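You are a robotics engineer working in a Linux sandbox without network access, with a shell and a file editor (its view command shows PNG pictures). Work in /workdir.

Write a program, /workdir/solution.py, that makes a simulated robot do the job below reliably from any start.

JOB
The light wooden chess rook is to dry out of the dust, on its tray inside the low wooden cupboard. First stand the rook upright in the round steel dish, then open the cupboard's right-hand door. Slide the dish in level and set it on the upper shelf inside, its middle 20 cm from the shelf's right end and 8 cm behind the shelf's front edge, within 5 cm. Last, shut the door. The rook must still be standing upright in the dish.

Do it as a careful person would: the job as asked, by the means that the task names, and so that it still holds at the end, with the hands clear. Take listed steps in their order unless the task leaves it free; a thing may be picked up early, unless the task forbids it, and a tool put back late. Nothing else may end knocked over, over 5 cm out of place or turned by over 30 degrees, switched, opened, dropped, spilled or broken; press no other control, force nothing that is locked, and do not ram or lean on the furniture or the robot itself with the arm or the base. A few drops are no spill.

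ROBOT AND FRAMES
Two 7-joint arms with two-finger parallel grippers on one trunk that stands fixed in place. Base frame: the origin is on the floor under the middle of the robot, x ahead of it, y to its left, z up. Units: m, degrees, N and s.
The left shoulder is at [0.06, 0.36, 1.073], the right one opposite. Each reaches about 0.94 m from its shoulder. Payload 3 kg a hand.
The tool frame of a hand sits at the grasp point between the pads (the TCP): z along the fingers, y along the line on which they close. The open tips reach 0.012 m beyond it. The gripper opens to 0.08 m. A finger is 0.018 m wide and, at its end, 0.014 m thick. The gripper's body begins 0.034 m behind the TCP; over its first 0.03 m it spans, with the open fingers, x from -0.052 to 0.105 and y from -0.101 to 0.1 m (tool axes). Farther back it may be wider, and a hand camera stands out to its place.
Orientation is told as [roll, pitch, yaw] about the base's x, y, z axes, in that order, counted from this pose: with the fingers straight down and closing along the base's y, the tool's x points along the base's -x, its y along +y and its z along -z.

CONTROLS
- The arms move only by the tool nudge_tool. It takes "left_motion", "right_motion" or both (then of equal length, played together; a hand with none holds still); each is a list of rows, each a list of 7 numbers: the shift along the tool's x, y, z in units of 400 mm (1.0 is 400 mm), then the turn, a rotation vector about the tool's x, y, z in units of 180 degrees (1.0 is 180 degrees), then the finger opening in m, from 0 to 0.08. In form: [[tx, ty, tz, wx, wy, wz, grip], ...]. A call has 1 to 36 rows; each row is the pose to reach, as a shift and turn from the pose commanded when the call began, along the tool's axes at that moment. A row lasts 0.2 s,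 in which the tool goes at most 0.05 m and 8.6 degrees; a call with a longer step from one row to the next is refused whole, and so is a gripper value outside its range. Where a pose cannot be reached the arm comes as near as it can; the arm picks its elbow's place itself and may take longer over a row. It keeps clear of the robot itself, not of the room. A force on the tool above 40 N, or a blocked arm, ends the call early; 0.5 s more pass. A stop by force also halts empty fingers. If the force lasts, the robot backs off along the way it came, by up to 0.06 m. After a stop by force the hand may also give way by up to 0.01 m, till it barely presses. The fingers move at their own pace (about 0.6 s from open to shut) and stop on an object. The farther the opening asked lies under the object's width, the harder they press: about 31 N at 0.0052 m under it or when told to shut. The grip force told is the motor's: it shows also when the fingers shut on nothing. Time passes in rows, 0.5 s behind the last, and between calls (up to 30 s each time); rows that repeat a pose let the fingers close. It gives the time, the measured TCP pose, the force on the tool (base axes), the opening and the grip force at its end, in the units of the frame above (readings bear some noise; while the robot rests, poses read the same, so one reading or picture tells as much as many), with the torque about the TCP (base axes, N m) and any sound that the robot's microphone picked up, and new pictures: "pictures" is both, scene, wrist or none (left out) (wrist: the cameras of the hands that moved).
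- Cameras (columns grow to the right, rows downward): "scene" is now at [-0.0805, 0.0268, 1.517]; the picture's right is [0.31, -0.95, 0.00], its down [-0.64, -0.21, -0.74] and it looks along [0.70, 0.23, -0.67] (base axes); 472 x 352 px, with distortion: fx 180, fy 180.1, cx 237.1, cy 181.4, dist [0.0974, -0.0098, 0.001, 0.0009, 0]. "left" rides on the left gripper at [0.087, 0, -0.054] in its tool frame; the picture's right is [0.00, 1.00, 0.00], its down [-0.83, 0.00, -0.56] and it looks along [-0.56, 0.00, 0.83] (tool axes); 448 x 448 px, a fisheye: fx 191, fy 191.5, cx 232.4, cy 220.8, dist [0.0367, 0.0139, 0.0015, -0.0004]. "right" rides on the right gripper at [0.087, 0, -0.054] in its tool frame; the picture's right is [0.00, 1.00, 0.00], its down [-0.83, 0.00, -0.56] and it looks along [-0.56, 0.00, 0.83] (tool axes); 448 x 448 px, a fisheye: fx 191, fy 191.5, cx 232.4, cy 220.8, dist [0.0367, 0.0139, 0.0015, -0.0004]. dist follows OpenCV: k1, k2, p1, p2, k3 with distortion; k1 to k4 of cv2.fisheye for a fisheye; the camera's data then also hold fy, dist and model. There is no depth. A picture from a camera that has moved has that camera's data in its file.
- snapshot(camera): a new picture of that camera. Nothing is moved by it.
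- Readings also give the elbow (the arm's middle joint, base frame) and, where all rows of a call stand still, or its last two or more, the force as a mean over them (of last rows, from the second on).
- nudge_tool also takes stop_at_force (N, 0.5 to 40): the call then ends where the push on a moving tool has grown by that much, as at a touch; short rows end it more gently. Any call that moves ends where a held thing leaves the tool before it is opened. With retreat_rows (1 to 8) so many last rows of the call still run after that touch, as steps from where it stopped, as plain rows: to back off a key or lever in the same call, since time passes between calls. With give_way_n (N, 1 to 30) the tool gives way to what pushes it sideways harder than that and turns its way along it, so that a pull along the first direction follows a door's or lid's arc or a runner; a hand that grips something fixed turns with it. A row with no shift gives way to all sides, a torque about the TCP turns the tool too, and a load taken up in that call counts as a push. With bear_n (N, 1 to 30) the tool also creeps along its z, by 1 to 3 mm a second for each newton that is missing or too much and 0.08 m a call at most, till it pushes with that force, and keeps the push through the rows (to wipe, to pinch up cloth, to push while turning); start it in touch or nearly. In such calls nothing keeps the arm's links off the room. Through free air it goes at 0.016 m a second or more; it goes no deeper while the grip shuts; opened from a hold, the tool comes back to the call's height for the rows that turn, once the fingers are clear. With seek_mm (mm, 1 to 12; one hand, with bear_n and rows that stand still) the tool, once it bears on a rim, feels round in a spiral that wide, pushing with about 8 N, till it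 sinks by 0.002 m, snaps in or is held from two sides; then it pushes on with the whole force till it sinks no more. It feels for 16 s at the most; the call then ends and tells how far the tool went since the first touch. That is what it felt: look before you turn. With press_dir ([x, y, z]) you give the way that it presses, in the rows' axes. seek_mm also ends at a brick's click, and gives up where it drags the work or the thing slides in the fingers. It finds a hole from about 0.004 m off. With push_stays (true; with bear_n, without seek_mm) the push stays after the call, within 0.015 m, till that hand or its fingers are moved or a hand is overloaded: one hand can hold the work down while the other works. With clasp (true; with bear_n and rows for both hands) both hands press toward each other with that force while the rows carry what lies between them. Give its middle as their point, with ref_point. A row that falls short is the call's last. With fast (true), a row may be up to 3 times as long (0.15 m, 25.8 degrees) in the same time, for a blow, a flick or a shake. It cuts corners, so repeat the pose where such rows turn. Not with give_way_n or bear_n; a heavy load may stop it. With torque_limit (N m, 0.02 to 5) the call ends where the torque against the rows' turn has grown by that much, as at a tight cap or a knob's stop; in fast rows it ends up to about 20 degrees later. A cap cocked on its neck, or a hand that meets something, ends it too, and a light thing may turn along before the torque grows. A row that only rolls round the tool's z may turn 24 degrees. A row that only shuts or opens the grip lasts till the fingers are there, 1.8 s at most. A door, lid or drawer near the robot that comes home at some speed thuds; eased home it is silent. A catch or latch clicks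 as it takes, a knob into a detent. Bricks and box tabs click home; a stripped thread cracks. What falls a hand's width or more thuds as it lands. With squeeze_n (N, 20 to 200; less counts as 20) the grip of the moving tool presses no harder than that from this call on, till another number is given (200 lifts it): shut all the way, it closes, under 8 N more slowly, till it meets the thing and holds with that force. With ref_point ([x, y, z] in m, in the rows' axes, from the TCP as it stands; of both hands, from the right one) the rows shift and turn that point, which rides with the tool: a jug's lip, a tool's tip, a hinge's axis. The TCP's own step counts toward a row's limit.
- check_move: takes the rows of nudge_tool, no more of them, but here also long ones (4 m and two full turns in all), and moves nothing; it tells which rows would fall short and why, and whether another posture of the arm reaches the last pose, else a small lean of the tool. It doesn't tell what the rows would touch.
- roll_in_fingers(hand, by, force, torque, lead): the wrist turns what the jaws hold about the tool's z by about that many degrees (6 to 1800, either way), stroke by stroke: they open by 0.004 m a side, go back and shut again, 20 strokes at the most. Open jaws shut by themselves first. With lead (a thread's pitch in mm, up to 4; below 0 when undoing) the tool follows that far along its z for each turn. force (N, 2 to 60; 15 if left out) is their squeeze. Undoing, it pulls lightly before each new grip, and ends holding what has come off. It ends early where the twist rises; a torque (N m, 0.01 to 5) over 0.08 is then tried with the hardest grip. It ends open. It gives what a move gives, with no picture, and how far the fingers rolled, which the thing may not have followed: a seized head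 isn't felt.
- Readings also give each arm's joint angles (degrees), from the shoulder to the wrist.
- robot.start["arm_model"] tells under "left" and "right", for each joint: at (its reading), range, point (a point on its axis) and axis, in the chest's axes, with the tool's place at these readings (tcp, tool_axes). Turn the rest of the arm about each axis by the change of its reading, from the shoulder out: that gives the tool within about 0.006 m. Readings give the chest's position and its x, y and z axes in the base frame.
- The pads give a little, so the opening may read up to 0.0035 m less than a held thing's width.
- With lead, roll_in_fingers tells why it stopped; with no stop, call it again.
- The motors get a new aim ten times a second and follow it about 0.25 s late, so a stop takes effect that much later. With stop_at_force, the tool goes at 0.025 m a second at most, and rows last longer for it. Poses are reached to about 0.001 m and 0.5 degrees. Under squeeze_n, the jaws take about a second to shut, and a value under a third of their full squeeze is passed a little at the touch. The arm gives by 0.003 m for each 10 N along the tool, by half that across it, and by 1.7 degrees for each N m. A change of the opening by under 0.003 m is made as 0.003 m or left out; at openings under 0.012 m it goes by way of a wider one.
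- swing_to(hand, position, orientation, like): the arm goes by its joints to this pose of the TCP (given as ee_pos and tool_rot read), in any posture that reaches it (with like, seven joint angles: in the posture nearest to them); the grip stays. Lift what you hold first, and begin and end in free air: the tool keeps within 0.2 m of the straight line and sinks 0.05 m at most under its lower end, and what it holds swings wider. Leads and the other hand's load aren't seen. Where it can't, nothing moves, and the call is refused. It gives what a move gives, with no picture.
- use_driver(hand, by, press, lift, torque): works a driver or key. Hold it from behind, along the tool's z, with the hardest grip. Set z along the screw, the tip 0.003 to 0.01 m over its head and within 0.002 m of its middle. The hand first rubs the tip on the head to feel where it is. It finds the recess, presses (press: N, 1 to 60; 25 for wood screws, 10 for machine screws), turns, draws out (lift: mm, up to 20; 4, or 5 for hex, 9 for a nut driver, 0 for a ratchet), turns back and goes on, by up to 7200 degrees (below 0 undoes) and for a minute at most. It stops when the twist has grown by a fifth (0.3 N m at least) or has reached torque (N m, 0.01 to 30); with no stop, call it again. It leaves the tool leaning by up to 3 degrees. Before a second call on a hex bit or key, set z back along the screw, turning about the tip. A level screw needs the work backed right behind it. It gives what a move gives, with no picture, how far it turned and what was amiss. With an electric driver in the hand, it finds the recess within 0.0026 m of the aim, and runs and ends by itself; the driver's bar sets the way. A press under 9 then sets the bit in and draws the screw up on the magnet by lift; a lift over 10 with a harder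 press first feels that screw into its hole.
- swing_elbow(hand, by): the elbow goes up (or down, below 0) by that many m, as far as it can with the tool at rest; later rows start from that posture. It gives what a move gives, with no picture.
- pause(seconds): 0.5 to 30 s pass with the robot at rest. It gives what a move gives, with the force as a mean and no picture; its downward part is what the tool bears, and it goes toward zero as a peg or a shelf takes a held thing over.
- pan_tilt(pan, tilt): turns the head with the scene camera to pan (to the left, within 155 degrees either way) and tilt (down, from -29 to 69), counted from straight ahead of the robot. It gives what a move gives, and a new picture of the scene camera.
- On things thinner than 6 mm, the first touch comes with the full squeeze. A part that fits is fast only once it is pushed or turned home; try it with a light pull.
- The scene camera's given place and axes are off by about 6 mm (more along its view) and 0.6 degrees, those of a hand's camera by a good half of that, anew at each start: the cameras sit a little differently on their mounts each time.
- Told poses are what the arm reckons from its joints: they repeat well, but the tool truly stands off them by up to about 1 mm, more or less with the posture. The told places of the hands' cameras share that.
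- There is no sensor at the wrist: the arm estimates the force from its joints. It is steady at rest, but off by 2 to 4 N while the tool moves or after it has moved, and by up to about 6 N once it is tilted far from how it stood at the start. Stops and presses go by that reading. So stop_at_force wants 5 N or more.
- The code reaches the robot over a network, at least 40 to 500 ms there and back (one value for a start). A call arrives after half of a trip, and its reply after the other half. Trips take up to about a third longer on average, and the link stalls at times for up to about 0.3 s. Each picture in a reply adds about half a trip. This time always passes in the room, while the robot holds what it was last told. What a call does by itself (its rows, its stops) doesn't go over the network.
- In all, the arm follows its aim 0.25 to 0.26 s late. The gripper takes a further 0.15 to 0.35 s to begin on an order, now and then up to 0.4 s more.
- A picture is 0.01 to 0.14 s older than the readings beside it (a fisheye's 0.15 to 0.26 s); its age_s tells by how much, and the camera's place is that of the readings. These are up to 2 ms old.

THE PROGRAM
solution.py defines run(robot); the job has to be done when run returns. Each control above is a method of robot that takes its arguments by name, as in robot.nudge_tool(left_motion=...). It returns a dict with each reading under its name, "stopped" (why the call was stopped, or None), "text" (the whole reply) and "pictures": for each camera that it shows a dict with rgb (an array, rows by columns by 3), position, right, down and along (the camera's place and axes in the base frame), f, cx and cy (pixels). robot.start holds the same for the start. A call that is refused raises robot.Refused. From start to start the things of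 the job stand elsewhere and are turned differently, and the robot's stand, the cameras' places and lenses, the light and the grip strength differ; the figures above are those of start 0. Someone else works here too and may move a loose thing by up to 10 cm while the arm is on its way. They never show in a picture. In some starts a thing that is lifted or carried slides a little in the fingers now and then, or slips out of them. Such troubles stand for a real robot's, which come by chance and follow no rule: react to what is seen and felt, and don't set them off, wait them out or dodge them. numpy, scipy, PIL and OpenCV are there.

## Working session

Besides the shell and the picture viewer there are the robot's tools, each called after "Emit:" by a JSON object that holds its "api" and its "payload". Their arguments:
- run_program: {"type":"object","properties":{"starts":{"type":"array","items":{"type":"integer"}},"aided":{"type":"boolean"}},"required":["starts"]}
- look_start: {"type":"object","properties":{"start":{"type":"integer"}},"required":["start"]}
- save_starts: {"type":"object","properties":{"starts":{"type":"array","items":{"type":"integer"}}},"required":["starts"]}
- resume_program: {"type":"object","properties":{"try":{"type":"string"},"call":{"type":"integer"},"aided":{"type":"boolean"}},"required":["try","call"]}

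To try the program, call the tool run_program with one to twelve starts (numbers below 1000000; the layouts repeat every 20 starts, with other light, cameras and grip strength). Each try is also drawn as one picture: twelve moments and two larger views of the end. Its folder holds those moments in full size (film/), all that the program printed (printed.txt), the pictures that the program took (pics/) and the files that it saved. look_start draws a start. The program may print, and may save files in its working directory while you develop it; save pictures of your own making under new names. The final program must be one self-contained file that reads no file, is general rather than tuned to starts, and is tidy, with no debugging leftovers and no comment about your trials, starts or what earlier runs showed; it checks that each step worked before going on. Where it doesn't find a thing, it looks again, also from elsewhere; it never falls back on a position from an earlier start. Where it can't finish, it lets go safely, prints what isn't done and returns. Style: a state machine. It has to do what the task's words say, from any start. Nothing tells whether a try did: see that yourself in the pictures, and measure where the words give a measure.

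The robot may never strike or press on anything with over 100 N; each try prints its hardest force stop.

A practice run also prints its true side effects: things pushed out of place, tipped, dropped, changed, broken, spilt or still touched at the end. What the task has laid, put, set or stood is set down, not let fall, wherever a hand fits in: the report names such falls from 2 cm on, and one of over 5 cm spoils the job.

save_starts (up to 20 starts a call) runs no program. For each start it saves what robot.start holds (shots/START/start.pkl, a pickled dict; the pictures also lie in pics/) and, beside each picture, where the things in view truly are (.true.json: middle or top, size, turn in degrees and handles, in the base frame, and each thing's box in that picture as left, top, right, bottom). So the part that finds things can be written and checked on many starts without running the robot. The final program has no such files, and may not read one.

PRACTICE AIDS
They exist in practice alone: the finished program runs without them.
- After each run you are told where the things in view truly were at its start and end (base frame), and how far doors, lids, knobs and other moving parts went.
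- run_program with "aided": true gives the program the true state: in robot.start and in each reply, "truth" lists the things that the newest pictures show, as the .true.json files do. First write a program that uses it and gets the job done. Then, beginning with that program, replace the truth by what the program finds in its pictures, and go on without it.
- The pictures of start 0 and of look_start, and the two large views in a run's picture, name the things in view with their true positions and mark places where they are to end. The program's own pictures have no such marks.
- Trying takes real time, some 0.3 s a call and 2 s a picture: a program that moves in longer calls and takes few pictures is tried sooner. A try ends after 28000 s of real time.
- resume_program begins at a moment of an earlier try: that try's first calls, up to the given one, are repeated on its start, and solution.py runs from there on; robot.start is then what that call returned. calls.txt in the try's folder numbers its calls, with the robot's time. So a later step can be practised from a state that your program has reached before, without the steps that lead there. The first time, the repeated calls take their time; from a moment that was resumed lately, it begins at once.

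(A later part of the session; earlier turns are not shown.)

```bash
cd /workdir && wc -l src/*.py && cat src/a_head.py src/b_motion.py
```

```text
  143 src/a_head.py
  349 src/b_motion.py
  354 src/c_vision.py
  113 src/d_routes.py
  356 src/e_job.py
 1315 total
"""Stand the rook in the dish, put the dish on the cupboard's upper shelf and shut the door.

Poses are 4 x 4 matrices. The job is laid out in the cupboard's frame, which is found in the
pictures: its origin lies on the floor under the right-hand door's hinge, x points into the
cupboard, y to the left along its front and z up. Lengths are in m and angles in degrees.
"""
from collections import Counter, namedtuple
from contextlib import suppress
from itertools import product

import cv2
import numpy as np
from scipy import ndimage
from scipy.optimize import minimize
from scipy.signal import fftconvolve
from scipy.spatial import cKDTree
from scipy.spatial.transform import Rotation

# The cupboard's build.
WIDTH, DEPTH, TOP = 0.797, 0.41, 0.80
BOARD, PLINTH = 0.018, 0.08
SEAM_X, SEAM_Y = 0.019, 0.3985
HANDLE = np.array([-0.038, 0.352, 0.72])
SHELF, SHELF_FRONT, SHELF_RIGHT = 0.449, 0.035, 0.02

# The dish, and the rook's outline as radius over height.
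DISH_RADIUS, DISH_HEIGHT, DISH_FLARE = 0.0585, 0.034, 22.0
DISH_FLOOR, DISH_FLOOR_RADIUS = 0.014, 0.049
ROOK_OUTLINE = np.array([(0.0, 0.015), (0.005, 0.0155), (0.011, 0.013), (0.016, 0.009),
                         (0.038, 0.0085), (0.041, 0.012), (0.056, 0.0122)])
ROOK_HEIGHT, ROOK_HEAD = 0.056, 0.047
ROOK_LYING_HEIGHT, ROOK_LYING_TILT = 0.0138, 93.5

# The job.
GOAL = np.array([SHELF_FRONT + 0.08, SHELF_RIGHT + 0.20, SHELF])
ROOK_SEAT = np.array([0.006, 0, DISH_FLOOR])    # a little away from where the dish is held
DOOR_OPEN, DOOR_WIDE, DOOR_AJAR, DOOR_SHUT = 90.0, 78.0, 22.0, 2.5
WIDE = 0.08
UP = np.array([0.0, 0.0, 1.0])


class Trouble(Exception):
    """A step did not go as it should."""


# ---------------------------------------------------------------- geometry

DOWNWARD = np.diag([-1.0, 1.0, -1.0, 1.0])


def shift(offset):
    pose = np.eye(4)
    pose[:3, 3] = offset
    return pose


def turn(axis, angle):
    i, j = {"x": (1, 2), "y": (2, 0), "z": (0, 1)}[axis]
    pose = np.eye(4)
    pose[i, i] = pose[j, j] = np.cos(np.radians(angle))
    pose[j, i] = np.sin(np.radians(angle))
    pose[i, j] = -pose[j, i]
    return pose


def tool(place, heading, lean=0.0, spin=0.0):
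    """Fingers down at a place, leaning toward a heading, then spun about their own length."""
    return shift(place) @ turn("z", heading) @ turn("y", -lean) @ DOWNWARD @ turn("z", spin)


def raised(pose, height):
    return shift(height * UP) @ pose


def backed(pose, distance):
    return pose @ shift(-distance * UP)


def out_of(frame, points):
    return points @ frame[:3, :3].T + frame[:3, 3]


def into(frame, points):
    return (points - frame[:3, 3]) @ frame[:3, :3]


def bearing(angle):
    angle = np.radians(angle)
    return np.stack([np.cos(angle), np.sin(angle), np.zeros_like(angle)], axis=-1)


def heading_of(vector):
    return np.degrees(np.arctan2(vector[1], vector[0]))


def level_distance(a, b):
    return np.linalg.norm((a - b)[..., :2], axis=-1)


def lattice(*axes):
    return np.stack(np.meshgrid(*axes, indexing="ij"), axis=-1)


def turn_between(a, b):
    """The rotation vector (radians, in a's axes) that takes pose a to pose b."""
    return Rotation.from_matrix(a[..., :3, :3].swapaxes(-1, -2) @ b[..., :3, :3]).as_rotvec()


def apart(a, b):
    return np.linalg.norm(a[:3, 3] - b[:3, 3]), np.degrees(np.linalg.norm(turn_between(a, b)))


def blend(a, b, share):
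    pose = a + share * (b - a)
    pose[..., :3, :3] = a[..., :3, :3] @ Rotation.from_rotvec(share * turn_between(a, b)).as_matrix()
    return pose


def eased(count):
    """So many shares of a way, closer together at its two ends."""
    return (1 - np.cos(np.linspace(0, np.pi, count + 1)[1:])) / 2


def box_distance(points, box):
    beyond = np.maximum(np.subtract(box[0], points), np.subtract(points, box[1]))
    return np.linalg.norm(np.maximum(beyond, 0), axis=-1) + np.minimum(beyond.max(axis=-1), 0)


def box_hit(origin, rays, box):
    """Which rays from an origin pass through a box."""
    near, far = 0.0, np.inf
    for i in range(3):
        a, b = ((side[i] - origin[i]) / (rays[..., i] + 1e-12) for side in box)
        near, far = np.maximum(near, np.minimum(a, b)), np.minimum(far, np.maximum(a, b))
    return near < far


def descend(cost, guess, step, tolerance, *args):
    """Walk downhill from a guess, with first steps of the given size."""
    simplex = np.vstack([guess, guess + step * np.eye(len(guess))])
    return minimize(cost, guess, args, "Nelder-Mead",
                    options={"initial_simplex": simplex, "xatol": tolerance, "fatol": np.inf})

# ---------------------------------------------------------------- the room and the arms

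CUPBOARD = ((0, 0, PLINTH), (DEPTH, WIDTH, TOP))
DOOR = ((0, 0, PLINTH), (BOARD, SEAM_Y, TOP))
DOOR_BAR = ((-0.044, 0.346, 0.585), (0, 0.358, 0.755))
LEFT_DOOR = ((0, SEAM_Y, PLINTH), (BOARD, WIDTH, TOP))
TOP_BOARD = ((SEAM_X, 0, TOP - BOARD), (DEPTH, WIDTH, TOP))
FURNITURE = [
    TOP_BOARD,
    ((SEAM_X, 0, 0), (DEPTH, BOARD, TOP)),              # right side
    ((SHELF_FRONT, 0, 0), (DEPTH, WIDTH, SHELF)),       # shelf and all below it
    ((0, SEAM_Y, 0), (DEPTH, WIDTH, TOP)),              # left half
    ((-0.044, 0.439, 0.585), (0, 0.451, 0.755)),        # left handle
    ((DEPTH, -2, 0), (2, 2, 3)),                        # wall behind
    ((-2, WIDTH + 0.24, 0), (2, 2, 3)),                 # wall on the left
    ((-0.46, -2, TOP - 0.05), (2, -0.15, TOP)),         # top of the bench on the right
    ((-0.46, -2, 0), (2, -0.24, TOP)),                  # its frame
    ((-0.02, -2, 0), (2, -0.17, TOP + 0.1)),            # room for what lies on it
    ((0.2, -2, 0), (2, -0.15, TOP + 0.4)),              # and for what stands at its back
]
TRUNK = [((-0.2, -0.48, 0.70), (0.18, 0.48, 0.74)), ((-0.1, -0.1, 0), (0.1, 0.1, 0.74)),
         ((-0.16, -0.06, 0.74), (-0.05, 0.06, 1.58))]

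# Balls (x, y, z, radius; tool axes) that fill the hand, and the radii of those along the arm.
HAND_BALLS = np.array(
    [(0, y, z, 0.021) for y in (-0.082, -0.05, -0.017, 0.017, 0.05, 0.082) for z in (-0.053, -0.088)]
    + [(-0.042, y, z, 0.013) for y in (-0.009, 0.009) for z in (-0.055, -0.07)]
    + [(0.092, 0, -0.064, 0.021), (0.055, 0, -0.08, 0.01), (0, 0.065, -0.135, 0.028),
       (0, -0.07, -0.11, 0.018), (0, 0, -0.14, 0.048)])
ARM_RADII = np.array([0.09, 0.07, 0.065, 0.065, 0.065, 0.065, 0.06, 0.06, 0.06, 0.058,
                      0.048, 0.036, 0.038, 0.05, 0.052, 0.05, 0.044])
RADII = np.concatenate([ARM_RADII, HAND_BALLS[:, 3], [0.008, 0.012] * 2])
ROOT, LINKS, FORE = slice(0, 4), slice(4, len(ARM_RADII)), slice(13, None)
HAND, FINGERS = slice(len(ARM_RADII), -4), slice(-4, None)
FOLDED = np.array([0.0, -30.0, 0.0, 130.0, 0.0, 80.0, 0.0])

# A grip: the openings to come with and to shut to, the widths that tell a hold, and the squeeze.
Grip = namedtuple("Grip", "opening shut least most squeeze")
NO_GRIP = Grip(WIDE, WIDE, np.inf, np.inf, 20)
Route = namedtuple("Route", "poses grip cost", defaults=(NO_GRIP, 0.0))
Plan = namedtuple("Plan", "arm joints poses grip cost crowded")


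def shortfall(have, want):
    return (np.maximum(want - have, 0) / want) ** 2


def stops_along(keys):
    """Where routes are checked: between which two of their poses, and at what share of the way."""
    yield 0, 0, 0.0
    for leg in range(1, keys.shape[1]):
        a, b = keys[:, leg - 1], keys[:, leg]
        size = max(np.linalg.norm((a - b)[:, :3, 3], axis=1).max() / 0.05,
                   np.linalg.norm(turn_between(a, b), axis=1).max() / 0.25)
        yield from ((leg - 1, leg, share) for share in np.linspace(0, 1, int(size) + 2)[1:])


class Room:
    """Where the cupboard stands, how far its door is open and what stands about on it."""

    def __init__(self, frame):
        self.frame = frame
        self.door = 0.0
        self.things = cKDTree(np.zeros((0, 3)))

    def furniture_gap(self, balls, door=None):
        inside = into(self.frame, balls)
        on_door = into(turn("z", self.door if door is None else door), inside)
        gaps = [box_distance(inside, box) for box in FURNITURE]
        gaps += [box_distance(on_door, box) for box in (DOOR, DOOR_BAR)]
        return np.min(gaps, axis=0) - RADII

    def things_gap(self, balls):
        distance = self.things.query(into(self.frame, balls), distance_upper_bound=0.1)[0]
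        return np.minimum(distance - RADII, 0.1)


class Arm:
    """One arm: its kinematics, for many postures at once, and its moves."""

    def __init__(self, body, name):
        self.body, self.name = body, name
        start = body.robot.start
        model = start["arm_model"][name]
        chest = shift(start["chest position"])
        chest[:3, :3] = np.transpose(start["chest axes"])
        self.rest = np.array(model["at"])
        self.low, self.high = np.transpose(model["range"])
        self.points = out_of(chest, np.array(model["point"]))
        self.axes = np.array(model["axis"]) @ chest[:3, :3].T
        self.axes /= np.linalg.norm(self.axes, axis=1, keepdims=True)
        self.skews = np.cross(np.eye(3), self.axes[:, None])
        self.tool = shift(model["tcp"])
        self.tool[:3, :3] = Rotation.from_matrix(np.transpose(model["tool_axes"])).as_matrix()
        self.tool = chest @ self.tool
        self.aim = self.pose
        self.opening = WIDE
        self.mount = np.eye(4)    # how its camera sits off the told pose

    def read(self, what):
        return np.array(self.body.reading[f"{self.name}_{what}"])

    @property
    def joints(self):
        return self.read("joint angles")

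    @property
    def pose(self):
        pose = shift(self.read("ee_pos"))
        pose[:3, :3] = Rotation.from_euler("xyz", self.read("tool_rot"), degrees=True).as_matrix()
        return pose @ DOWNWARD

    def forward(self, joints):
        """The tool's poses, and each joint's point and axis, for rows of joint angles."""
        angles = np.radians(joints - self.rest)[..., None, None]
        moved = np.tile(np.eye(4), (len(joints), 1, 1))
        rotation, offset = moved[:, :3, :3], moved[:, :3, 3]
        points, axes = np.empty((2, len(joints), 7, 3))
        for i, skew in enumerate(self.skews):
            points[:, i] = rotation @ self.points[i] + offset
            axes[:, i] = rotation @ self.axes[i]
            rotation[:] = rotation @ (np.eye(3) + np.sin(angles[:, i]) * skew
                                      + (1 - np.cos(angles[:, i])) * (skew @ skew))
            offset[:] = points[:, i] - rotation @ self.points[i]
        return moved @ self.tool, points, axes

    def inverse(self, goals, joints, rounds):
        """Joint angles near the given ones that reach the goals, and which of them do."""
        for _ in range(rounds):
            poses, points, axes = self.forward(joints)
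            twist = (poses[:, :3, :3] @ turn_between(poses, goals)[..., None])[..., 0]
            error = np.hstack([(goals - poses)[:, :3, 3], 0.3 * twist])
            effect = np.concatenate([np.cross(axes, poses[:, None, :3, 3] - points), 0.3 * axes], 2)
            damped = effect.swapaxes(1, 2) @ effect + 2e-4 * np.eye(6)
            step = np.degrees(effect @ np.linalg.solve(damped, error[..., None]))[..., 0]
            step /= np.maximum(1, np.abs(step).max(axis=1, keepdims=True) / 25)
            joints = np.clip(joints + step, self.low + 4, self.high - 4)
        return joints, np.linalg.norm(error, axis=1) < 0.002

    def balls(self, joints, opening):
        """The middles of the balls that fill arm, hand and fingers, in the order of RADII."""
        poses, points, axes = self.forward(joints)
        shoulder, upper, elbow, wrist = (points[:, i] for i in (0, 2, 3, 4))
        fore = axes[:, 4] * np.sign(np.sum(axes[:, 4] * (wrist - elbow), axis=1, keepdims=True))
        side, tcp, along = axes[:, 5], poses[:, :3, 3], poses[:, :3, 2]
        links = [shoulder - 0.26 * UP, shoulder - 0.14 * UP,
                 shoulder - 0.065 * axes[:, 1], shoulder + 0.065 * axes[:, 1],
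                 0.6 * shoulder + 0.4 * upper, 0.28 * shoulder + 0.72 * upper,
                 elbow - 0.055 * axes[:, 3], elbow + 0.055 * axes[:, 3],
                 wrist - 0.3 * fore, wrist - 0.23 * fore, wrist - 0.17 * fore + 0.045 * side,
                 wrist - 0.115 * fore + 0.08 * side, wrist - 0.06 * fore + 0.088 * side,
                 wrist + 0.08 * side, wrist + 0.01 * side, tcp - 0.2 * along, tcp - 0.265 * along]
        hand = tcp[:, None] + HAND_BALLS[:, :3] @ poses[:, :3, :3].swapaxes(1, 2)
        half = np.reshape(opening, (-1, 1)) / 2
        fingers = [tcp + sign * (half + out) * poses[:, :3, 1] + ahead * along
                   for sign in (-1, 1) for out, ahead in ((0.007, 0.004), (0.013, -0.018))]
        return np.concatenate([np.stack(links, 1), hand, np.stack(fingers, 1)], axis=1)

    def seeds(self, goals):
        """Some postures for each goal from which to look for one that reaches it."""
        toward = goals[:, :2, 3] - self.points[0, :2]
        facing = heading_of(toward.T) * np.sign(self.axes[0, 2])
        found = [np.tile(self.joints, (len(goals), 1))]
        for elbow, wrist in ((0, 0), (-45, 0), (45, 0), (0, -100), (0, 100)):
            joints = np.tile([0.0, 35, elbow, 120, wrist, 45, -45], (len(goals), 1))
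            joints[:, [2, 4]] += self.body.random.normal(0, [15, 25], (len(goals), 2))
            joints[:, 0] = facing - 0.8 * joints[:, 2]
            poses, _, axes = self.forward(joints)
            aside, ahead = (np.sum(goals[:, :3, 0] * poses[:, :3, i], axis=1) for i in (1, 0))
            joints[:, 6] += heading_of((ahead, aside)) * np.sum(axes[:, 6] * poses[:, :3, 2], axis=1)
            found.append(joints)
        return np.concatenate(found)

    def play(self, poses, **options):
        """Run one row for each pose (base frame). Tells why it stopped, or None."""
        for first in range(0, len(poses), 36):
            part = poses[first:first + 36]
            rows = [np.r_[into(self.aim, pose[:3, 3]) / 0.4, turn_between(self.aim, pose) / np.pi,
                          self.opening].tolist() for pose in part]
            self.body.reading = self.body.robot.nudge_tool(**{f"{self.name}_motion": rows}, **options)
            stopped = self.body.reading["stopped"]
            distance, angle = apart(self.pose, part[-1])
            if stopped or distance > 0.015 or angle > 5:
                self.aim = self.pose
                return stopped or "the arm fell short"
            self.aim = part[-1]
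        return None

    def move(self, *poses, pace=0.045):
        """Go through poses (cupboard frame) in free air, by straight legs eased in and out."""
        rows = [self.aim]
        for pose in poses:
            start, end = rows[-1], self.body.room.frame @ pose
            distance, angle = apart(start, end)
            count = max(2, int(np.ceil(np.pi / 2 * max(distance / pace, angle / 8.4))))
            rows += [blend(start, end, share) for share in eased(count)]
        stopped = self.play(rows[1:])
        self.aim = self.pose
        if stopped:
            raise Trouble(stopped)

    def feel(self, pose, force=10, pace=0.004):
        """Creep to a pose (cupboard frame) and stop at a touch."""
        end = self.body.room.frame @ pose
        distance, angle = apart(self.aim, end)
        count = max(1, int(np.ceil(max(distance / pace, angle / 4))))
        return self.play([blend(self.aim, end, (i + 1) / count) for i in range(count)],
                         stop_at_force=force)

    def set_fingers(self, opening, **options):
        self.opening = float(opening)
        self.play([self.aim] * 2, **options)

    def holds(self, grip):
        return self.opening == grip.shut and grip.least < self.read("width") < grip.most

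    def swing(self, joints, tool_at_rest=False):
        """Go straight to these joint angles, in pieces short enough to keep to that way."""
        start = self.joints
        count = max(1, int(np.ceil(np.abs(joints - start)[:6].max() / (10 if tool_at_rest else 50))))
        for between in np.linspace(start, joints, count + 1)[1:]:
            pose = self.aim if tool_at_rest else self.forward(between[None])[0][0]
            angles = Rotation.from_matrix((pose @ DOWNWARD)[:3, :3]).as_euler("xyz", degrees=True)
            self.body.reading = self.body.robot.swing_to(
                hand=self.name, position=pose[:3, 3].tolist(), orientation=angles.tolist(),
                like=between.tolist())
            if self.body.reading["stopped"]:
                self.aim = self.pose
                raise Trouble(f"the {self.name} arm was stopped on its way")
            self.aim = pose

    @property
    def here(self):
        """The commanded pose in the cupboard's frame."""
        return np.linalg.inv(self.body.room.frame) @ self.aim


class Body:
    """Both arms: picks the arm, route and posture for a step and brings the arm there."""

    def __init__(self, robot):
        self.robot, self.reading = robot, robot.start
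        self.room = None
        self.arms = [Arm(self, "left"), Arm(self, "right")]
        self.random = np.random.default_rng(0)

    def other(self, arm):
        return self.arms[arm is self.arms[0]]

    def gaps(self, balls, door=None):
        """Each ball's distance from the furniture, the trunk and its own arm's root."""
        gap = self.room.furniture_gap(balls, door)
        for box in TRUNK:
            gap = np.minimum(gap, box_distance(balls, box) - RADII)
        to_root = np.linalg.norm(balls[:, FORE, None] - balls[:, None, ROOT], axis=-1) - RADII[ROOT]
        gap[:, FORE] = np.minimum(gap[:, FORE], to_root.min(axis=2) - RADII[FORE])
        return gap

    def margins(self, arm, joints, before, opening, door):
        """What postures leave to spare: gaps at links, hand and things; joint range; joint pace."""
        balls = arm.balls(joints, opening)
        gap = self.gaps(balls, door)
        slack = np.minimum(joints - arm.low, arm.high - joints)
        slack[:, 3] = np.minimum(slack[:, 3], joints[:, 3] - 30)    # an elbow nearly straight
        return np.stack([gap[:, LINKS].min(1), gap[:, HAND].min(1), self.room.things_gap(balls).min(1),
                         slack.min(1), 45 - np.abs(joints - before).max(1)], axis=1)

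    def rate(self, arm, routes, doors=None, seeds=None):
        """Follow all routes in the arm's model; the best plan for that arm, or None."""
        keys = self.room.frame @ np.array([route.poses for route in routes])
        seeds = arm.seeds(keys[:, 0]) if seeds is None else seeds
        which = np.arange(len(seeds)) % len(routes)
        keys, openings = keys[which], np.array([route.grip.opening for route in routes])[which]
        first, fine = arm.inverse(keys[:, 0], seeds, 30)
        joints, least = first.copy(), np.full((len(first), 5), np.inf)
        for a, b, share in stops_along(keys):
            live = np.flatnonzero(fine)
            if not len(live):
                return None
            before, door = joints[live], doors and doors[a] + share * (doors[b] - doors[a])
            joints[live], fine[live] = arm.inverse(blend(keys[live, a], keys[live, b], share), before, 5)
            least[live] = np.minimum(least[live], self.margins(arm, joints[live], before, openings[live], door))
            fine &= np.all(least > [0.008, 0.002, -np.inf, 0, 0], axis=1)
        cost = shortfall(least, np.array([0.05, 0.02, 0.02, 30, 30])) @ [2, 1, 2, 2, 1]
        cost += np.array([route.cost for route in routes])[which]
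        cost += np.abs(first - arm.joints).mean(axis=1) / 200 + np.abs(first[:, 2]) / 400
        best = np.where(fine, cost, np.inf).argmin()
        poses, grip, _ = routes[which[best]]
        self.dbg = least[best], joints[best], fine.sum()
        return Plan(arm, first[best], poses, grip, cost[best], least[best, 2] < 0) if fine[best] else None

    def plan(self, routes, doors=None, arms=None):
        """The best of the routes; doors gives the door's angle at each pose, if it moves."""
        plans = [self.rate(arm, routes, doors) for arm in arms or self.arms] if routes else []
        return min(filter(None, plans), key=lambda plan: plan.cost, default=None)

    def free(self, arm, joints):
        """How far these postures keep from everything, the other arm included."""
        balls = arm.balls(joints, arm.opening)
        other = self.other(arm)
        others = other.balls(other.joints[None], other.opening)[0]
        to_other = np.min([np.linalg.norm(balls - ball, axis=-1) - radius
                           for ball, radius in zip(others, RADII)], axis=0) - RADII - 0.02
        gap = np.minimum.reduce([self.gaps(balls), self.room.things_gap(balls), to_other])
        return gap[:, LINKS.start:].min(axis=1)

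    def travel(self, arm, goal):
        """Swing an empty hand to a posture, by way of another one if something is in the way."""
        share = np.linspace(0, 1, 16)
        for spread in np.linspace(0, 1, 400):
            start = arm.joints
            via = (start + goal) / 2
            via += spread * (self.random.uniform() * (FOLDED - via) + self.random.normal(0, 25, 7))
            via = np.clip(via, arm.low + 4, arm.high - 4)
            free = self.free(arm, np.vstack([np.linspace(start, via, 16), np.linspace(via, goal, 16)]))
            wanted = np.r_[free[0] + 0.03 * share, free[-1] + 0.03 * share[::-1]] - 0.002
            if np.abs(goal - start).max() < 2 or np.all(free >= np.minimum(wanted, 0.03 - 0.02 * spread)):
                with suppress(self.robot.Refused):
                    if spread:
                        arm.swing(via)
                    return arm.swing(goal)
        raise Trouble(f"the {arm.name} arm has no clear way")

    def park(self, arm):
        """Fold an arm up, turned as far outward as the room lets it."""
        postures = FOLDED - np.outer([50, 35, 20, 5], np.eye(7)[0])
        gap = self.room.furniture_gap(arm.balls(postures, WIDE))[:, LINKS.start:].min(axis=1)
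        posture = postures[np.minimum(gap, 0.06).argmax()]
        if np.abs(arm.joints - posture).max() > 10:
            self.travel(arm, posture)

    def begin(self, plan):
        """Clear the other arm away and bring the plan's arm to its first pose."""
        self.park(self.other(plan.arm))
        self.travel(plan.arm, plan.joints)
        if plan.arm.opening != plan.grip.opening:
            plan.arm.set_fingers(plan.grip.opening)
        plan.arm.move(plan.poses[0])

    def look_ahead(self, plan, poses):
        """Check the rest of a way from the posture at hand, and sway the elbow if that clearly helps."""
        arm, routes = plan.arm, [Route([plan.arm.here, *poses], plan.grip)]
        kept, swayed = (self.rate(arm, routes, seeds=arm.joints + np.outer(twists, np.eye(7)[2]))
                        for twists in ([0], range(-80, 81, 10)))
        if swayed is None or swayed.crowded > plan.crowded:
            raise Trouble(f"the {arm.name} arm has no clear way on")
        if kept is None or kept.cost > swayed.cost + 0.4:
            arm.swing(swayed.joints, tool_at_rest=True)
```

```bash
cd /workdir && cat src/d_routes.py src/e_job.py
```

```text
# ---------------------------------------------------------------- routes to choose from
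#
# A route that moves something runs: hover, grip, poses on the way, place, away.

HEAD_GRIP = Grip(0.046, 0.02, 0.0215, 0.033, 20)
NECK_GRIP = Grip(0.03, 0.013, 0.0145, 0.026, 20)
ENDS_GRIP = Grip(0.074, 0.051, 0.0525, 0.063, 20)
RIM_GRIP = Grip(0.03, 0.0, 0.0012, 0.009, 200)
BAR_GRIP = Grip(0.04, 0.0, 0.008, 0.018, 200)
EDGE_GRIP = Grip(0.056, 0.013, 0.0145, 0.024, 20)


def top_tours(aside):
    """Three pairs of looks at the cupboard's top from over its front edge, each from another side."""
    for swing, bias, way in product((70, 55, 40), (-15, 0, 15), (1, -1)):
        looks = [(0.05, 0.40, -swing, 10), (-0.04, 0.30, 0, 20), (0.05, 0.20, swing, 10)]
        poses = [tool((x, y + aside, TOP + 0.19), heading + bias, lean) @ shift((0.5 * step, step, 0))
                 for x, y, heading, lean in looks for step in (-0.018, 0.018)]
        yield Route(poses[::way], cost=(70 - swing + abs(bias)) / 50)


def close_tours(middle):
    """Three looks at a place on the top from close above, the hand turning between them."""
    for heading, height, back, way in product((-40, 0, 40), (0.12, 0.15), (0, 0.03, 0.06, 0.1), (1, -1)):
        place = (min(middle[0], DEPTH / 2) - back, middle[1], TOP + height)
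        yield Route([tool(place, heading + way * side) for side in (-65, 0, 65)],
                    cost=abs(heading) / 200 + 10 * (height + back))


def shelf_tours(aside):
    """Three looks at the shelf through the open door, from low to high."""
    for heading, (lean, spin), way in product((-30, 0, 30), ((22, 90), (22, -90), (22, 0)), (1, -1)):
        looks = [(0.03, 0.0, 0.11), (-0.02, 0.05, 0.14), (-0.05, -0.05, 0.2)]
        yield Route([tool((x, GOAL[1] + way * y + aside, SHELF + z), heading, lean, spin)
                     for x, y, z in looks], cost=abs(heading) / 100)


def hop(take, place, height, grip, cost):
    """Lift a thing till the tool is so high above the top, take it over and put it down."""
    lifted, over = (raised(pose, max(TOP + height - pose[2, 3], 0.012)) for pose in (take, place))
    return Route([backed(take, 0.06), take, lifted, over, place, backed(place, 0.06)], grip, cost)


def standing_routes(rook, spot, lift):
    """Take the standing rook by its head to a spot."""
    for heading, twist, lean in product(range(-180, 180, 15), (-30, 0, 30), (0, 15)):
        yield hop(tool(rook[:3, 3] + ROOK_HEAD * UP, heading, lean),
                  tool(spot + ROOK_HEAD * UP, heading + twist, lean),
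                  lift + ROOK_HEAD, HEAD_GRIP, abs(heading) / 300 + abs(twist) / 200 + lean / 20)


def lying_grip(rook, along, lean, spin):
    """A grip on the fallen rook that keeps the fingertips just off what it lies on."""
    place = out_of(rook, along * UP)
    place[2] = max(place[2], rook_points(rook)[:, 2].min() + 0.018)
    return tool(place, heading_of(-rook[:3, 2]), lean, spin)


def righting_routes(rook, spot, lift):
    """Take the fallen rook by its head, leaning toward its foot, and tip it up to stand on a spot."""
    for (last_lean, spin), twist in product(((67, 0), (42, 180)), range(-90, 91, 30)):
        take = lying_grip(rook, ROOK_HEAD, max(tilt_of(rook) - last_lean, 0), spin)
        stood = shift(spot) @ turn("z", heading_of(rook[:3, 2]) + twist)
        yield hop(take, stood @ np.linalg.inv(rook) @ take, lift + ROOK_HEAD,
                  HEAD_GRIP._replace(opening=0.04), abs(twist) / 300)


def freeing_routes(rook, spot, lift):
    """Take the fallen rook from straight above and lay it on a spot, its foot toward the wall."""
    grips = [(ROOK_HEAD, 0, HEAD_GRIP._replace(opening=0.036)), (ROOK_HEIGHT / 2, 0, NECK_GRIP),
             (ROOK_HEIGHT / 2, 90, ENDS_GRIP)]
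    for (along, spin, grip), flip, heading in product(grips, (0, 180), (160, 200)):
        take = lying_grip(rook, along, 0, spin + flip)
        yield hop(take, lying_rook(spot, heading) @ np.linalg.inv(rook) @ take, lift + 0.03, grip, spin / 180)


def rim_grip(dish, heading, spin, roll):
    """A pinch on the dish's near wall, leaning as that wall does."""
    return tool(dish + 0.0275 * UP - 0.055 * bearing(heading), heading, DISH_FLARE, spin) @ turn("y", roll)


def dish_routes(places, rook_offset):
    """Carry the dish level through these places, held at a side that the rook leaves free."""
    for on_top, in_front, inside, spin, roll in product(
            range(-60, 61, 30), (-50, 0, 35, 70), range(-30, 31, 15), (90, -90), (-15, 0, 15)):
        headings = [np.interp(z, (SHELF + 0.02, TOP), (inside, on_top if x > 0 else in_front))
                    for x, _, z in places]
        poses = [rim_grip(place, heading, spin, roll) for place, heading in zip(places, headings)]
        in_the_way = max(0, -rook_offset @ bearing(headings[0]) - 0.005)
        yield Route([backed(poses[0], 0.05), *poses, backed(poses[-1], 0.05)], RIM_GRIP,
                    abs(roll) / 100 + np.abs(np.diff(headings)).sum() / 600 + 200 * in_the_way)


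def way_in(start, end, lift):
    """The dish's places from the top, out over the front edge, down and in over the shelf."""
    return [start, start + lift * UP, np.array([-0.075, end[1], TOP + lift]),
            np.array([-0.075, end[1], TOP - 0.14]), np.array([-0.04, end[1], SHELF + 0.018]),
            end + 0.018 * UP, end]


def door_routes(angles):
    """Take the door through these angles: by its handle if nearly shut, else by its top edge."""
    if min(angles) < DOOR_AJAR - DOOR_SHUT:
        grip, holds = BAR_GRIP, [tool(HANDLE, heading, lean, spin) for heading in range(-15, 31, 15)
                                 for lean, spin in ((28, 0), (40, 0), (55, 0), (62, 180), (75, 180))]
    else:
        grip, holds = EDGE_GRIP, [tool((BOARD / 2, reach, TOP - 0.014), 90, lean, spin)
                                  for reach, lean, spin in product((0.2, 0.25, 0.3), (-20, 0, 20), (0, 180))]
    for hold in holds:
        poses = [turn("z", angle) @ hold for angle in angles]
        yield Route([backed(poses[0], 0.05), *poses, backed(poses[-1], 0.05)], grip)


# ---------------------------------------------------------------- the job

class Job:
    """The states of the job. Each one does its step, checks it and names the next state."""

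    def __init__(self, robot):
        self.robot = robot
        self.body = Body(robot)
        self.room = None
        self.main = None                    # the arm nearer to the shelf
        self.dish = self.rook = None        # the middle of the dish's underside; the pose of the rook's foot
        self.clutter = np.zeros((0, 3))     # points that fill the other things on the top
        self.plan, self.trail = None, []    # the step under way, and the poses that its load has passed
        self.troubles = Counter()

    # States that look.

    def locate(self):
        pictures = self.robot.start["pictures"]
        views = [View(pictures[name], self.body, arm)
                 for name, arm in zip(("scene", "left", "right"), (None, *self.body.arms))]
        frame = find_cupboard(views)
        for pan in (0, 45, -45, 90, -90):
            if frame is None:
                views.append(View(self.robot.pan_tilt(pan=pan, tilt=40)["pictures"]["scene"], self.body, None))
                frame = find_cupboard(views)
        if frame is None:
            raise Trouble("the cupboard is not in sight")
        self.room = self.body.room = Room(frame)
        self.main = min(self.body.arms, key=lambda arm: level_distance(arm.points[0], out_of(frame, GOAL)))
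        return "survey"

    def survey(self):
        views = self.tour(top_tours(self.in_turn("survey", 0.0, 0.12, -0.08)))
        if self.room.door < DOOR_SHUT and not refine_cupboard(views):
            raise Trouble("the cupboard's edges are not where its outline says")
        self.clutter = find_clutter(views)
        self.update_door(views)
        self.rook, self.dish = None, find_dish(views[::2], TOP)
        if self.dish is None and self.room.door > DOOR_WIDE:
            return "check_shelf"
        self.need(self.dish, "dish")
        self.rook = find_rook(views[::2], TOP, self.dish)
        return self.next_step() if upright(self.rook) else "search"

    def search(self):
        aside = self.in_turn("search", (0.04, 0.05, 0), (0.03, 0.22, 0), (0, -0.1, 0))
        views = self.tour(close_tours(self.dish + aside if self.rook is None else middle_of(self.rook)))
        dish = find_dish(views, TOP)
        self.dish = self.dish if dish is None else dish
        self.rook = find_rook(views, TOP, self.dish)
        self.need(self.rook, "rook")
        return self.next_step()

    def check_shelf(self):
        views = self.tour(shelf_tours(self.in_turn("check_shelf", 0.0, 0.03, -0.03)))
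        self.rook, self.dish = None, find_dish(views, SHELF)
        self.need(self.dish, "dish")
        self.rook = find_rook(views, SHELF, self.dish)
        self.need(self.rook, "rook")
        if not self.rook_in_dish(DISH_FLOOR_RADIUS):
            return "fetch_dish"
        return "shut_door" if level_distance(self.dish, GOAL) < 0.03 else "stow_dish"

    def check_door(self):
        self.update_door(self.tour(top_tours(0.0)))
        return "shut_door" if self.room.door > DOOR_SHUT else "retire"

    # States that act.

    def move_rook(self):
        self.mind(rook=False)
        spot = self.dish + ROOK_SEAT
        arm = self.begin(standing_routes(self.rook, spot, self.tallest(self.rook[:3, 3], spot, 0.02) + 0.009))
        _, take, lifted, *rest = self.plan.poses
        moved = self.rook_shift(arm)
        self.take(moved @ take)
        self.rook = None
        self.carry(moved @ lifted, rest[0])
        self.put(*self.follow_dish(np.array(rest)))
        return "survey"

    def right_rook(self):
        self.mind(rook=False)
        middle = middle_of(self.rook)
        ways = [(spot, self.tallest(middle, spot, 0.05) + 0.015) for spot in self.free_spots(middle)]
        routes = [route for way in ways for route in righting_routes(self.rook, *way)]
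        plan = self.choose(routes)
        if plan is None or plan.crowded or self.in_turn("right_rook", False, False, True):
            routes = [route for way in ways for route in freeing_routes(self.rook, *way)]
        self.transfer(self.rook_shift(self.begin(routes)))
        return "survey"

    def open_door(self):
        self.swing_door(DOOR_AJAR if self.room.door < DOOR_AJAR - DOOR_SHUT else DOOR_OPEN)
        return "survey" if self.room.door > DOOR_WIDE else "open_door"

    def stow_dish(self):
        self.mind(dish=False, rook=False)
        if self.dish[2] < (SHELF + TOP) / 2:
            self.carry_dish([self.dish, self.dish + 0.012 * UP, GOAL + 0.012 * UP, GOAL])
        else:
            self.carry_dish(way_in(self.dish, GOAL, self.lift_from(self.dish)))
        return "check_shelf"

    def fetch_dish(self):
        self.mind(dish=False, rook=False)
        spot = self.free_spots(GOAL)[0]
        self.carry_dish(way_in(spot, self.dish, self.lift_from(spot))[::-1])
        return "survey"

    def shut_door(self):
        self.swing_door(DOOR_AJAR if self.room.door > DOOR_AJAR + DOOR_SHUT else 0.0)
        return "check_door" if self.room.door < DOOR_SHUT else "shut_door"

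    def retire(self):
        self.body.park(self.plan.arm)

    # Looking and judging.

    def in_turn(self, state, *choices):
        """Another choice each time that a state has met trouble."""
        return choices[self.troubles[state] % len(choices)]

    def look(self, arm):
        return View(self.robot.snapshot(camera=arm.name)["pictures"][arm.name], self.body, arm)

    def tour(self, routes):
        self.mind()
        arm = self.begin(routes)
        views = [self.look(arm)]
        for pose in self.plan.poses[1:]:
            arm.move(pose)
            views.append(self.look(arm))
        return views

    @staticmethod
    def need(thing, name):
        if thing is None:
            raise Trouble(f"the {name} is not in sight")

    def update_door(self, views):
        """Keep the angle at which the hand left the door, unless the pictures show another."""
        seen = find_door(views)
        if abs(seen - self.room.door) > DOOR_SHUT:
            self.room.door = seen

    def rook_shift(self, arm):
        """A last look from close by: how far the rook is off the planned place."""
        offset = find_rook_again(self.look(arm), self.rook)
        if offset is None:
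            raise Trouble("the rook is no longer where it was")
        return shift(offset)

    def dish_shift(self, arm):
        dish = find_dish([self.look(arm)], self.dish[2])
        if dish is None or level_distance(dish, self.dish) > 0.012:
            raise Trouble("the dish is no longer where it was")
        return shift(dish - self.dish)

    def rook_in_dish(self, within):
        return upright(self.rook) and level_distance(self.rook[:3, 3], self.dish) < within

    def next_step(self):
        """Drop the dish and the rook from the clutter, and go on from how they stand."""
        own = cKDTree(rook_points(self.rook)[:, :2]).query(self.clutter[:, :2])[0] < 0.022
        own |= level_distance(self.clutter, self.dish) < DISH_RADIUS + 0.025
        self.clutter = self.clutter[~own]
        self.mind()
        if not upright(self.rook):
            return "right_rook"
        if not self.rook_in_dish(0.025):
            return "move_rook"
        return "stow_dish" if self.room.door > DOOR_WIDE else "open_door"

    # What stands in the way.

    def mind(self, dish=True, rook=True):
        """Set the things that the arms keep clear of."""
        points = [self.clutter]
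        if dish and self.dish is not None:
            points.append(dish_points(self.dish))
        if rook and self.rook is not None:
            points.append(rook_points(self.rook))
        self.room.things = cKDTree(np.vstack(points))

    def tallest(self, start, end, reach):
        """The height of the tallest thing within reach of a way across the top."""
        points = self.room.things.data
        near = level_distance(points[:, None], np.linspace(start, end, 15)).min(axis=1) < reach
        return points[near, 2].max(initial=TOP) - TOP

    def lift_from(self, dish):
        return self.tallest(dish, way_in(dish, GOAL, 0)[2], DISH_RADIUS - 0.005) + 0.018

    def free_spots(self, near):
        """Three spots on the front half of the top with room about them, the handiest first."""
        spots = lattice(np.arange(0.09, 0.23, 0.01), np.arange(0.08, 0.6, 0.01), [TOP]).reshape(-1, 3)
        room = np.minimum(self.room.things.query(spots + 0.03 * UP)[0], 0.1)
        worth, best = room - 0.1 * level_distance(spots, near), []
        for _ in range(3):
            best.append(spots[worth.argmax()])
            worth[level_distance(spots, best[-1]) < 0.05] = -np.inf
        return best

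    # Handling.

    def choose(self, routes):
        """The main arm's camera is the calibrated one, so that arm is asked first."""
        return self.body.plan(routes, arms=[self.main]) or self.body.plan(routes)

    def begin(self, routes, doors=None):
        """Choose one of the routes and bring its arm to its start, clear of all things on the way."""
        plan = self.body.plan(list(routes), doors) if doors else self.choose(list(routes))
        if plan is None:
            raise Trouble("neither arm can make the move")
        self.plan, minded = plan, self.room.things
        self.mind()
        self.body.begin(plan)
        self.room.things = minded
        return plan.arm

    def take(self, pose):
        arm, grip = self.plan.arm, self.plan.grip
        self.trail = [pose]
        arm.move(backed(pose, 0.04))
        arm.feel(pose)
        if apart(arm.here, pose)[0] > 0.005:
            raise Trouble("the fingers met something on their way")
        arm.set_fingers(grip.shut, squeeze_n=grip.squeeze)
        self.check_hold()

    def check_hold(self):
        if not self.plan.arm.holds(self.plan.grip):
            raise Trouble("the fingers do not hold the thing")

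    def carry(self, *poses):
        for pose in poses:
            self.plan.arm.move(pose, pace=0.025)
            self.trail.append(pose)
            self.check_hold()

    def follow_dish(self, poses):
        """Bring the held rook over the dish as it stands now; gives the poses to put it and to leave."""
        arm = self.plan.arm
        for _ in range(3):
            dish = find_dish([self.look(arm)], TOP)
            self.need(dish, "dish")
            moved, self.dish = dish - self.dish, dish
            poses = shift(moved) @ poses
            if np.linalg.norm(moved) < 0.012:
                self.carry(poses[0])
                return poses[1:]
            self.mind()
            self.body.look_ahead(self.plan, poses)
            self.carry(poses[0])
        raise Trouble("the dish is no longer where it was")

    def lower(self, place):
        """Lower the load till it touches something; tells whether that was at its place."""
        arm = self.plan.arm
        arm.feel(raised(place, 0.008), force=8)
        touched = arm.feel(raised(arm.here, -0.018), force=6, pace=0.001)
        self.check_hold()
        return touched and apart(arm.here, place)[0] < 0.01

    def put(self, place, away):
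        if not self.lower(place):
            raise Trouble("the load does not come to stand where it should")
        self.release(away)

    def release(self, away):
        self.trail = []
        self.plan.arm.set_fingers(self.plan.grip.opening)
        self.plan.arm.move(away, pace=0.02)

    def transfer(self, moved):
        _, take, lifted, *rest = self.plan.poses
        self.take(moved @ take)
        self.carry(moved @ lifted)
        while len(rest) > 2:
            self.body.look_ahead(self.plan, rest)
            self.carry(rest.pop(0))
        self.put(*rest)

    def carry_dish(self, places):
        self.transfer(self.dish_shift(self.begin(dish_routes(places, middle_of(self.rook) - self.dish))))
        self.dish, self.rook = places[-1], shift(places[-1] - self.dish) @ self.rook

    def swing_door(self, goal):
        """Take the door to an angle and let go of it; at 0 it is pressed home."""
        self.mind()
        start = self.room.door
        angles = np.linspace(start, goal, 9)
        arm = self.begin(door_routes(angles), [start, *angles, goal])
        _, take, *_, end, away = self.plan.poses
        self.take(take)
        self.trail = []
        shares = eased(min(36, 8 + int(abs(goal - start) / 2)))
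        stopped = arm.play([self.room.frame @ turn("z", share * (goal - start)) @ take for share in shares])
        self.room.door = max(start + heading_of((arm.here @ np.linalg.inv(take))[:3, 0]), 0.0)
        self.check_hold()
        if stopped:
            raise Trouble(stopped)
        if goal == 0:
            arm.feel(turn("z", -0.4) @ end, force=25, pace=0.001)
        self.release(away)

    def let_go(self):
        """Put a load back by the way it came, open the fingers and draw the hand back."""
        arm, grip = self.plan.arm, self.plan.grip
        if self.trail and arm.holds(grip):
            take, *passed = self.trail
            try:
                arm.move(*passed[::-1], pace=0.025)
                self.lower(take)
            except Trouble:
                if arm.holds(grip):
                    raise
        if self.trail or arm.opening == grip.shut != grip.opening:
            self.release(backed(arm.here, 0.04))

    def undone(self):
        steps = {"stand the rook in the dish": self.rook_in_dish(DISH_FLOOR_RADIUS),
                 "set the dish on the shelf": self.dish is not None and np.linalg.norm(self.dish - GOAL) < 0.05,
                 "shut the door": self.room is None or self.room.door < DOOR_SHUT}
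        return [step for step, done in steps.items() if not done]


# For each state: where to go on when it meets trouble, and how often it may be entered.
STATES = {"locate": (None, 1), "survey": ("survey", 30), "search": ("search", 20),
          "move_rook": ("survey", 10), "right_rook": ("survey", 14), "open_door": ("survey", 8),
          "stow_dish": ("survey", 8), "check_shelf": ("survey", 8), "fetch_dish": ("survey", 3),
          "shut_door": ("check_door", 8), "check_door": ("check_door", 5), "retire": (None, 1)}


def run(robot):
    job, entered, state = Job(robot), Counter(), "locate"
    while state and entered[state] < STATES[state][1]:
        entered[state] += 1
        try:
            state = getattr(job, state)()
        except (Trouble, robot.Refused) as trouble:
            print(f"{state}: {trouble}")
            job.troubles[state] += 1
            state = STATES[state][0]
            try:
                if job.plan:
                    job.let_go()
            except (Trouble, robot.Refused) as worse:
                print(f"letting go: {worse}")
                state = None
    undone = job.undone()
    print("Not done: " + "; ".join(undone) + "." if undone else "The job is done.")
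```

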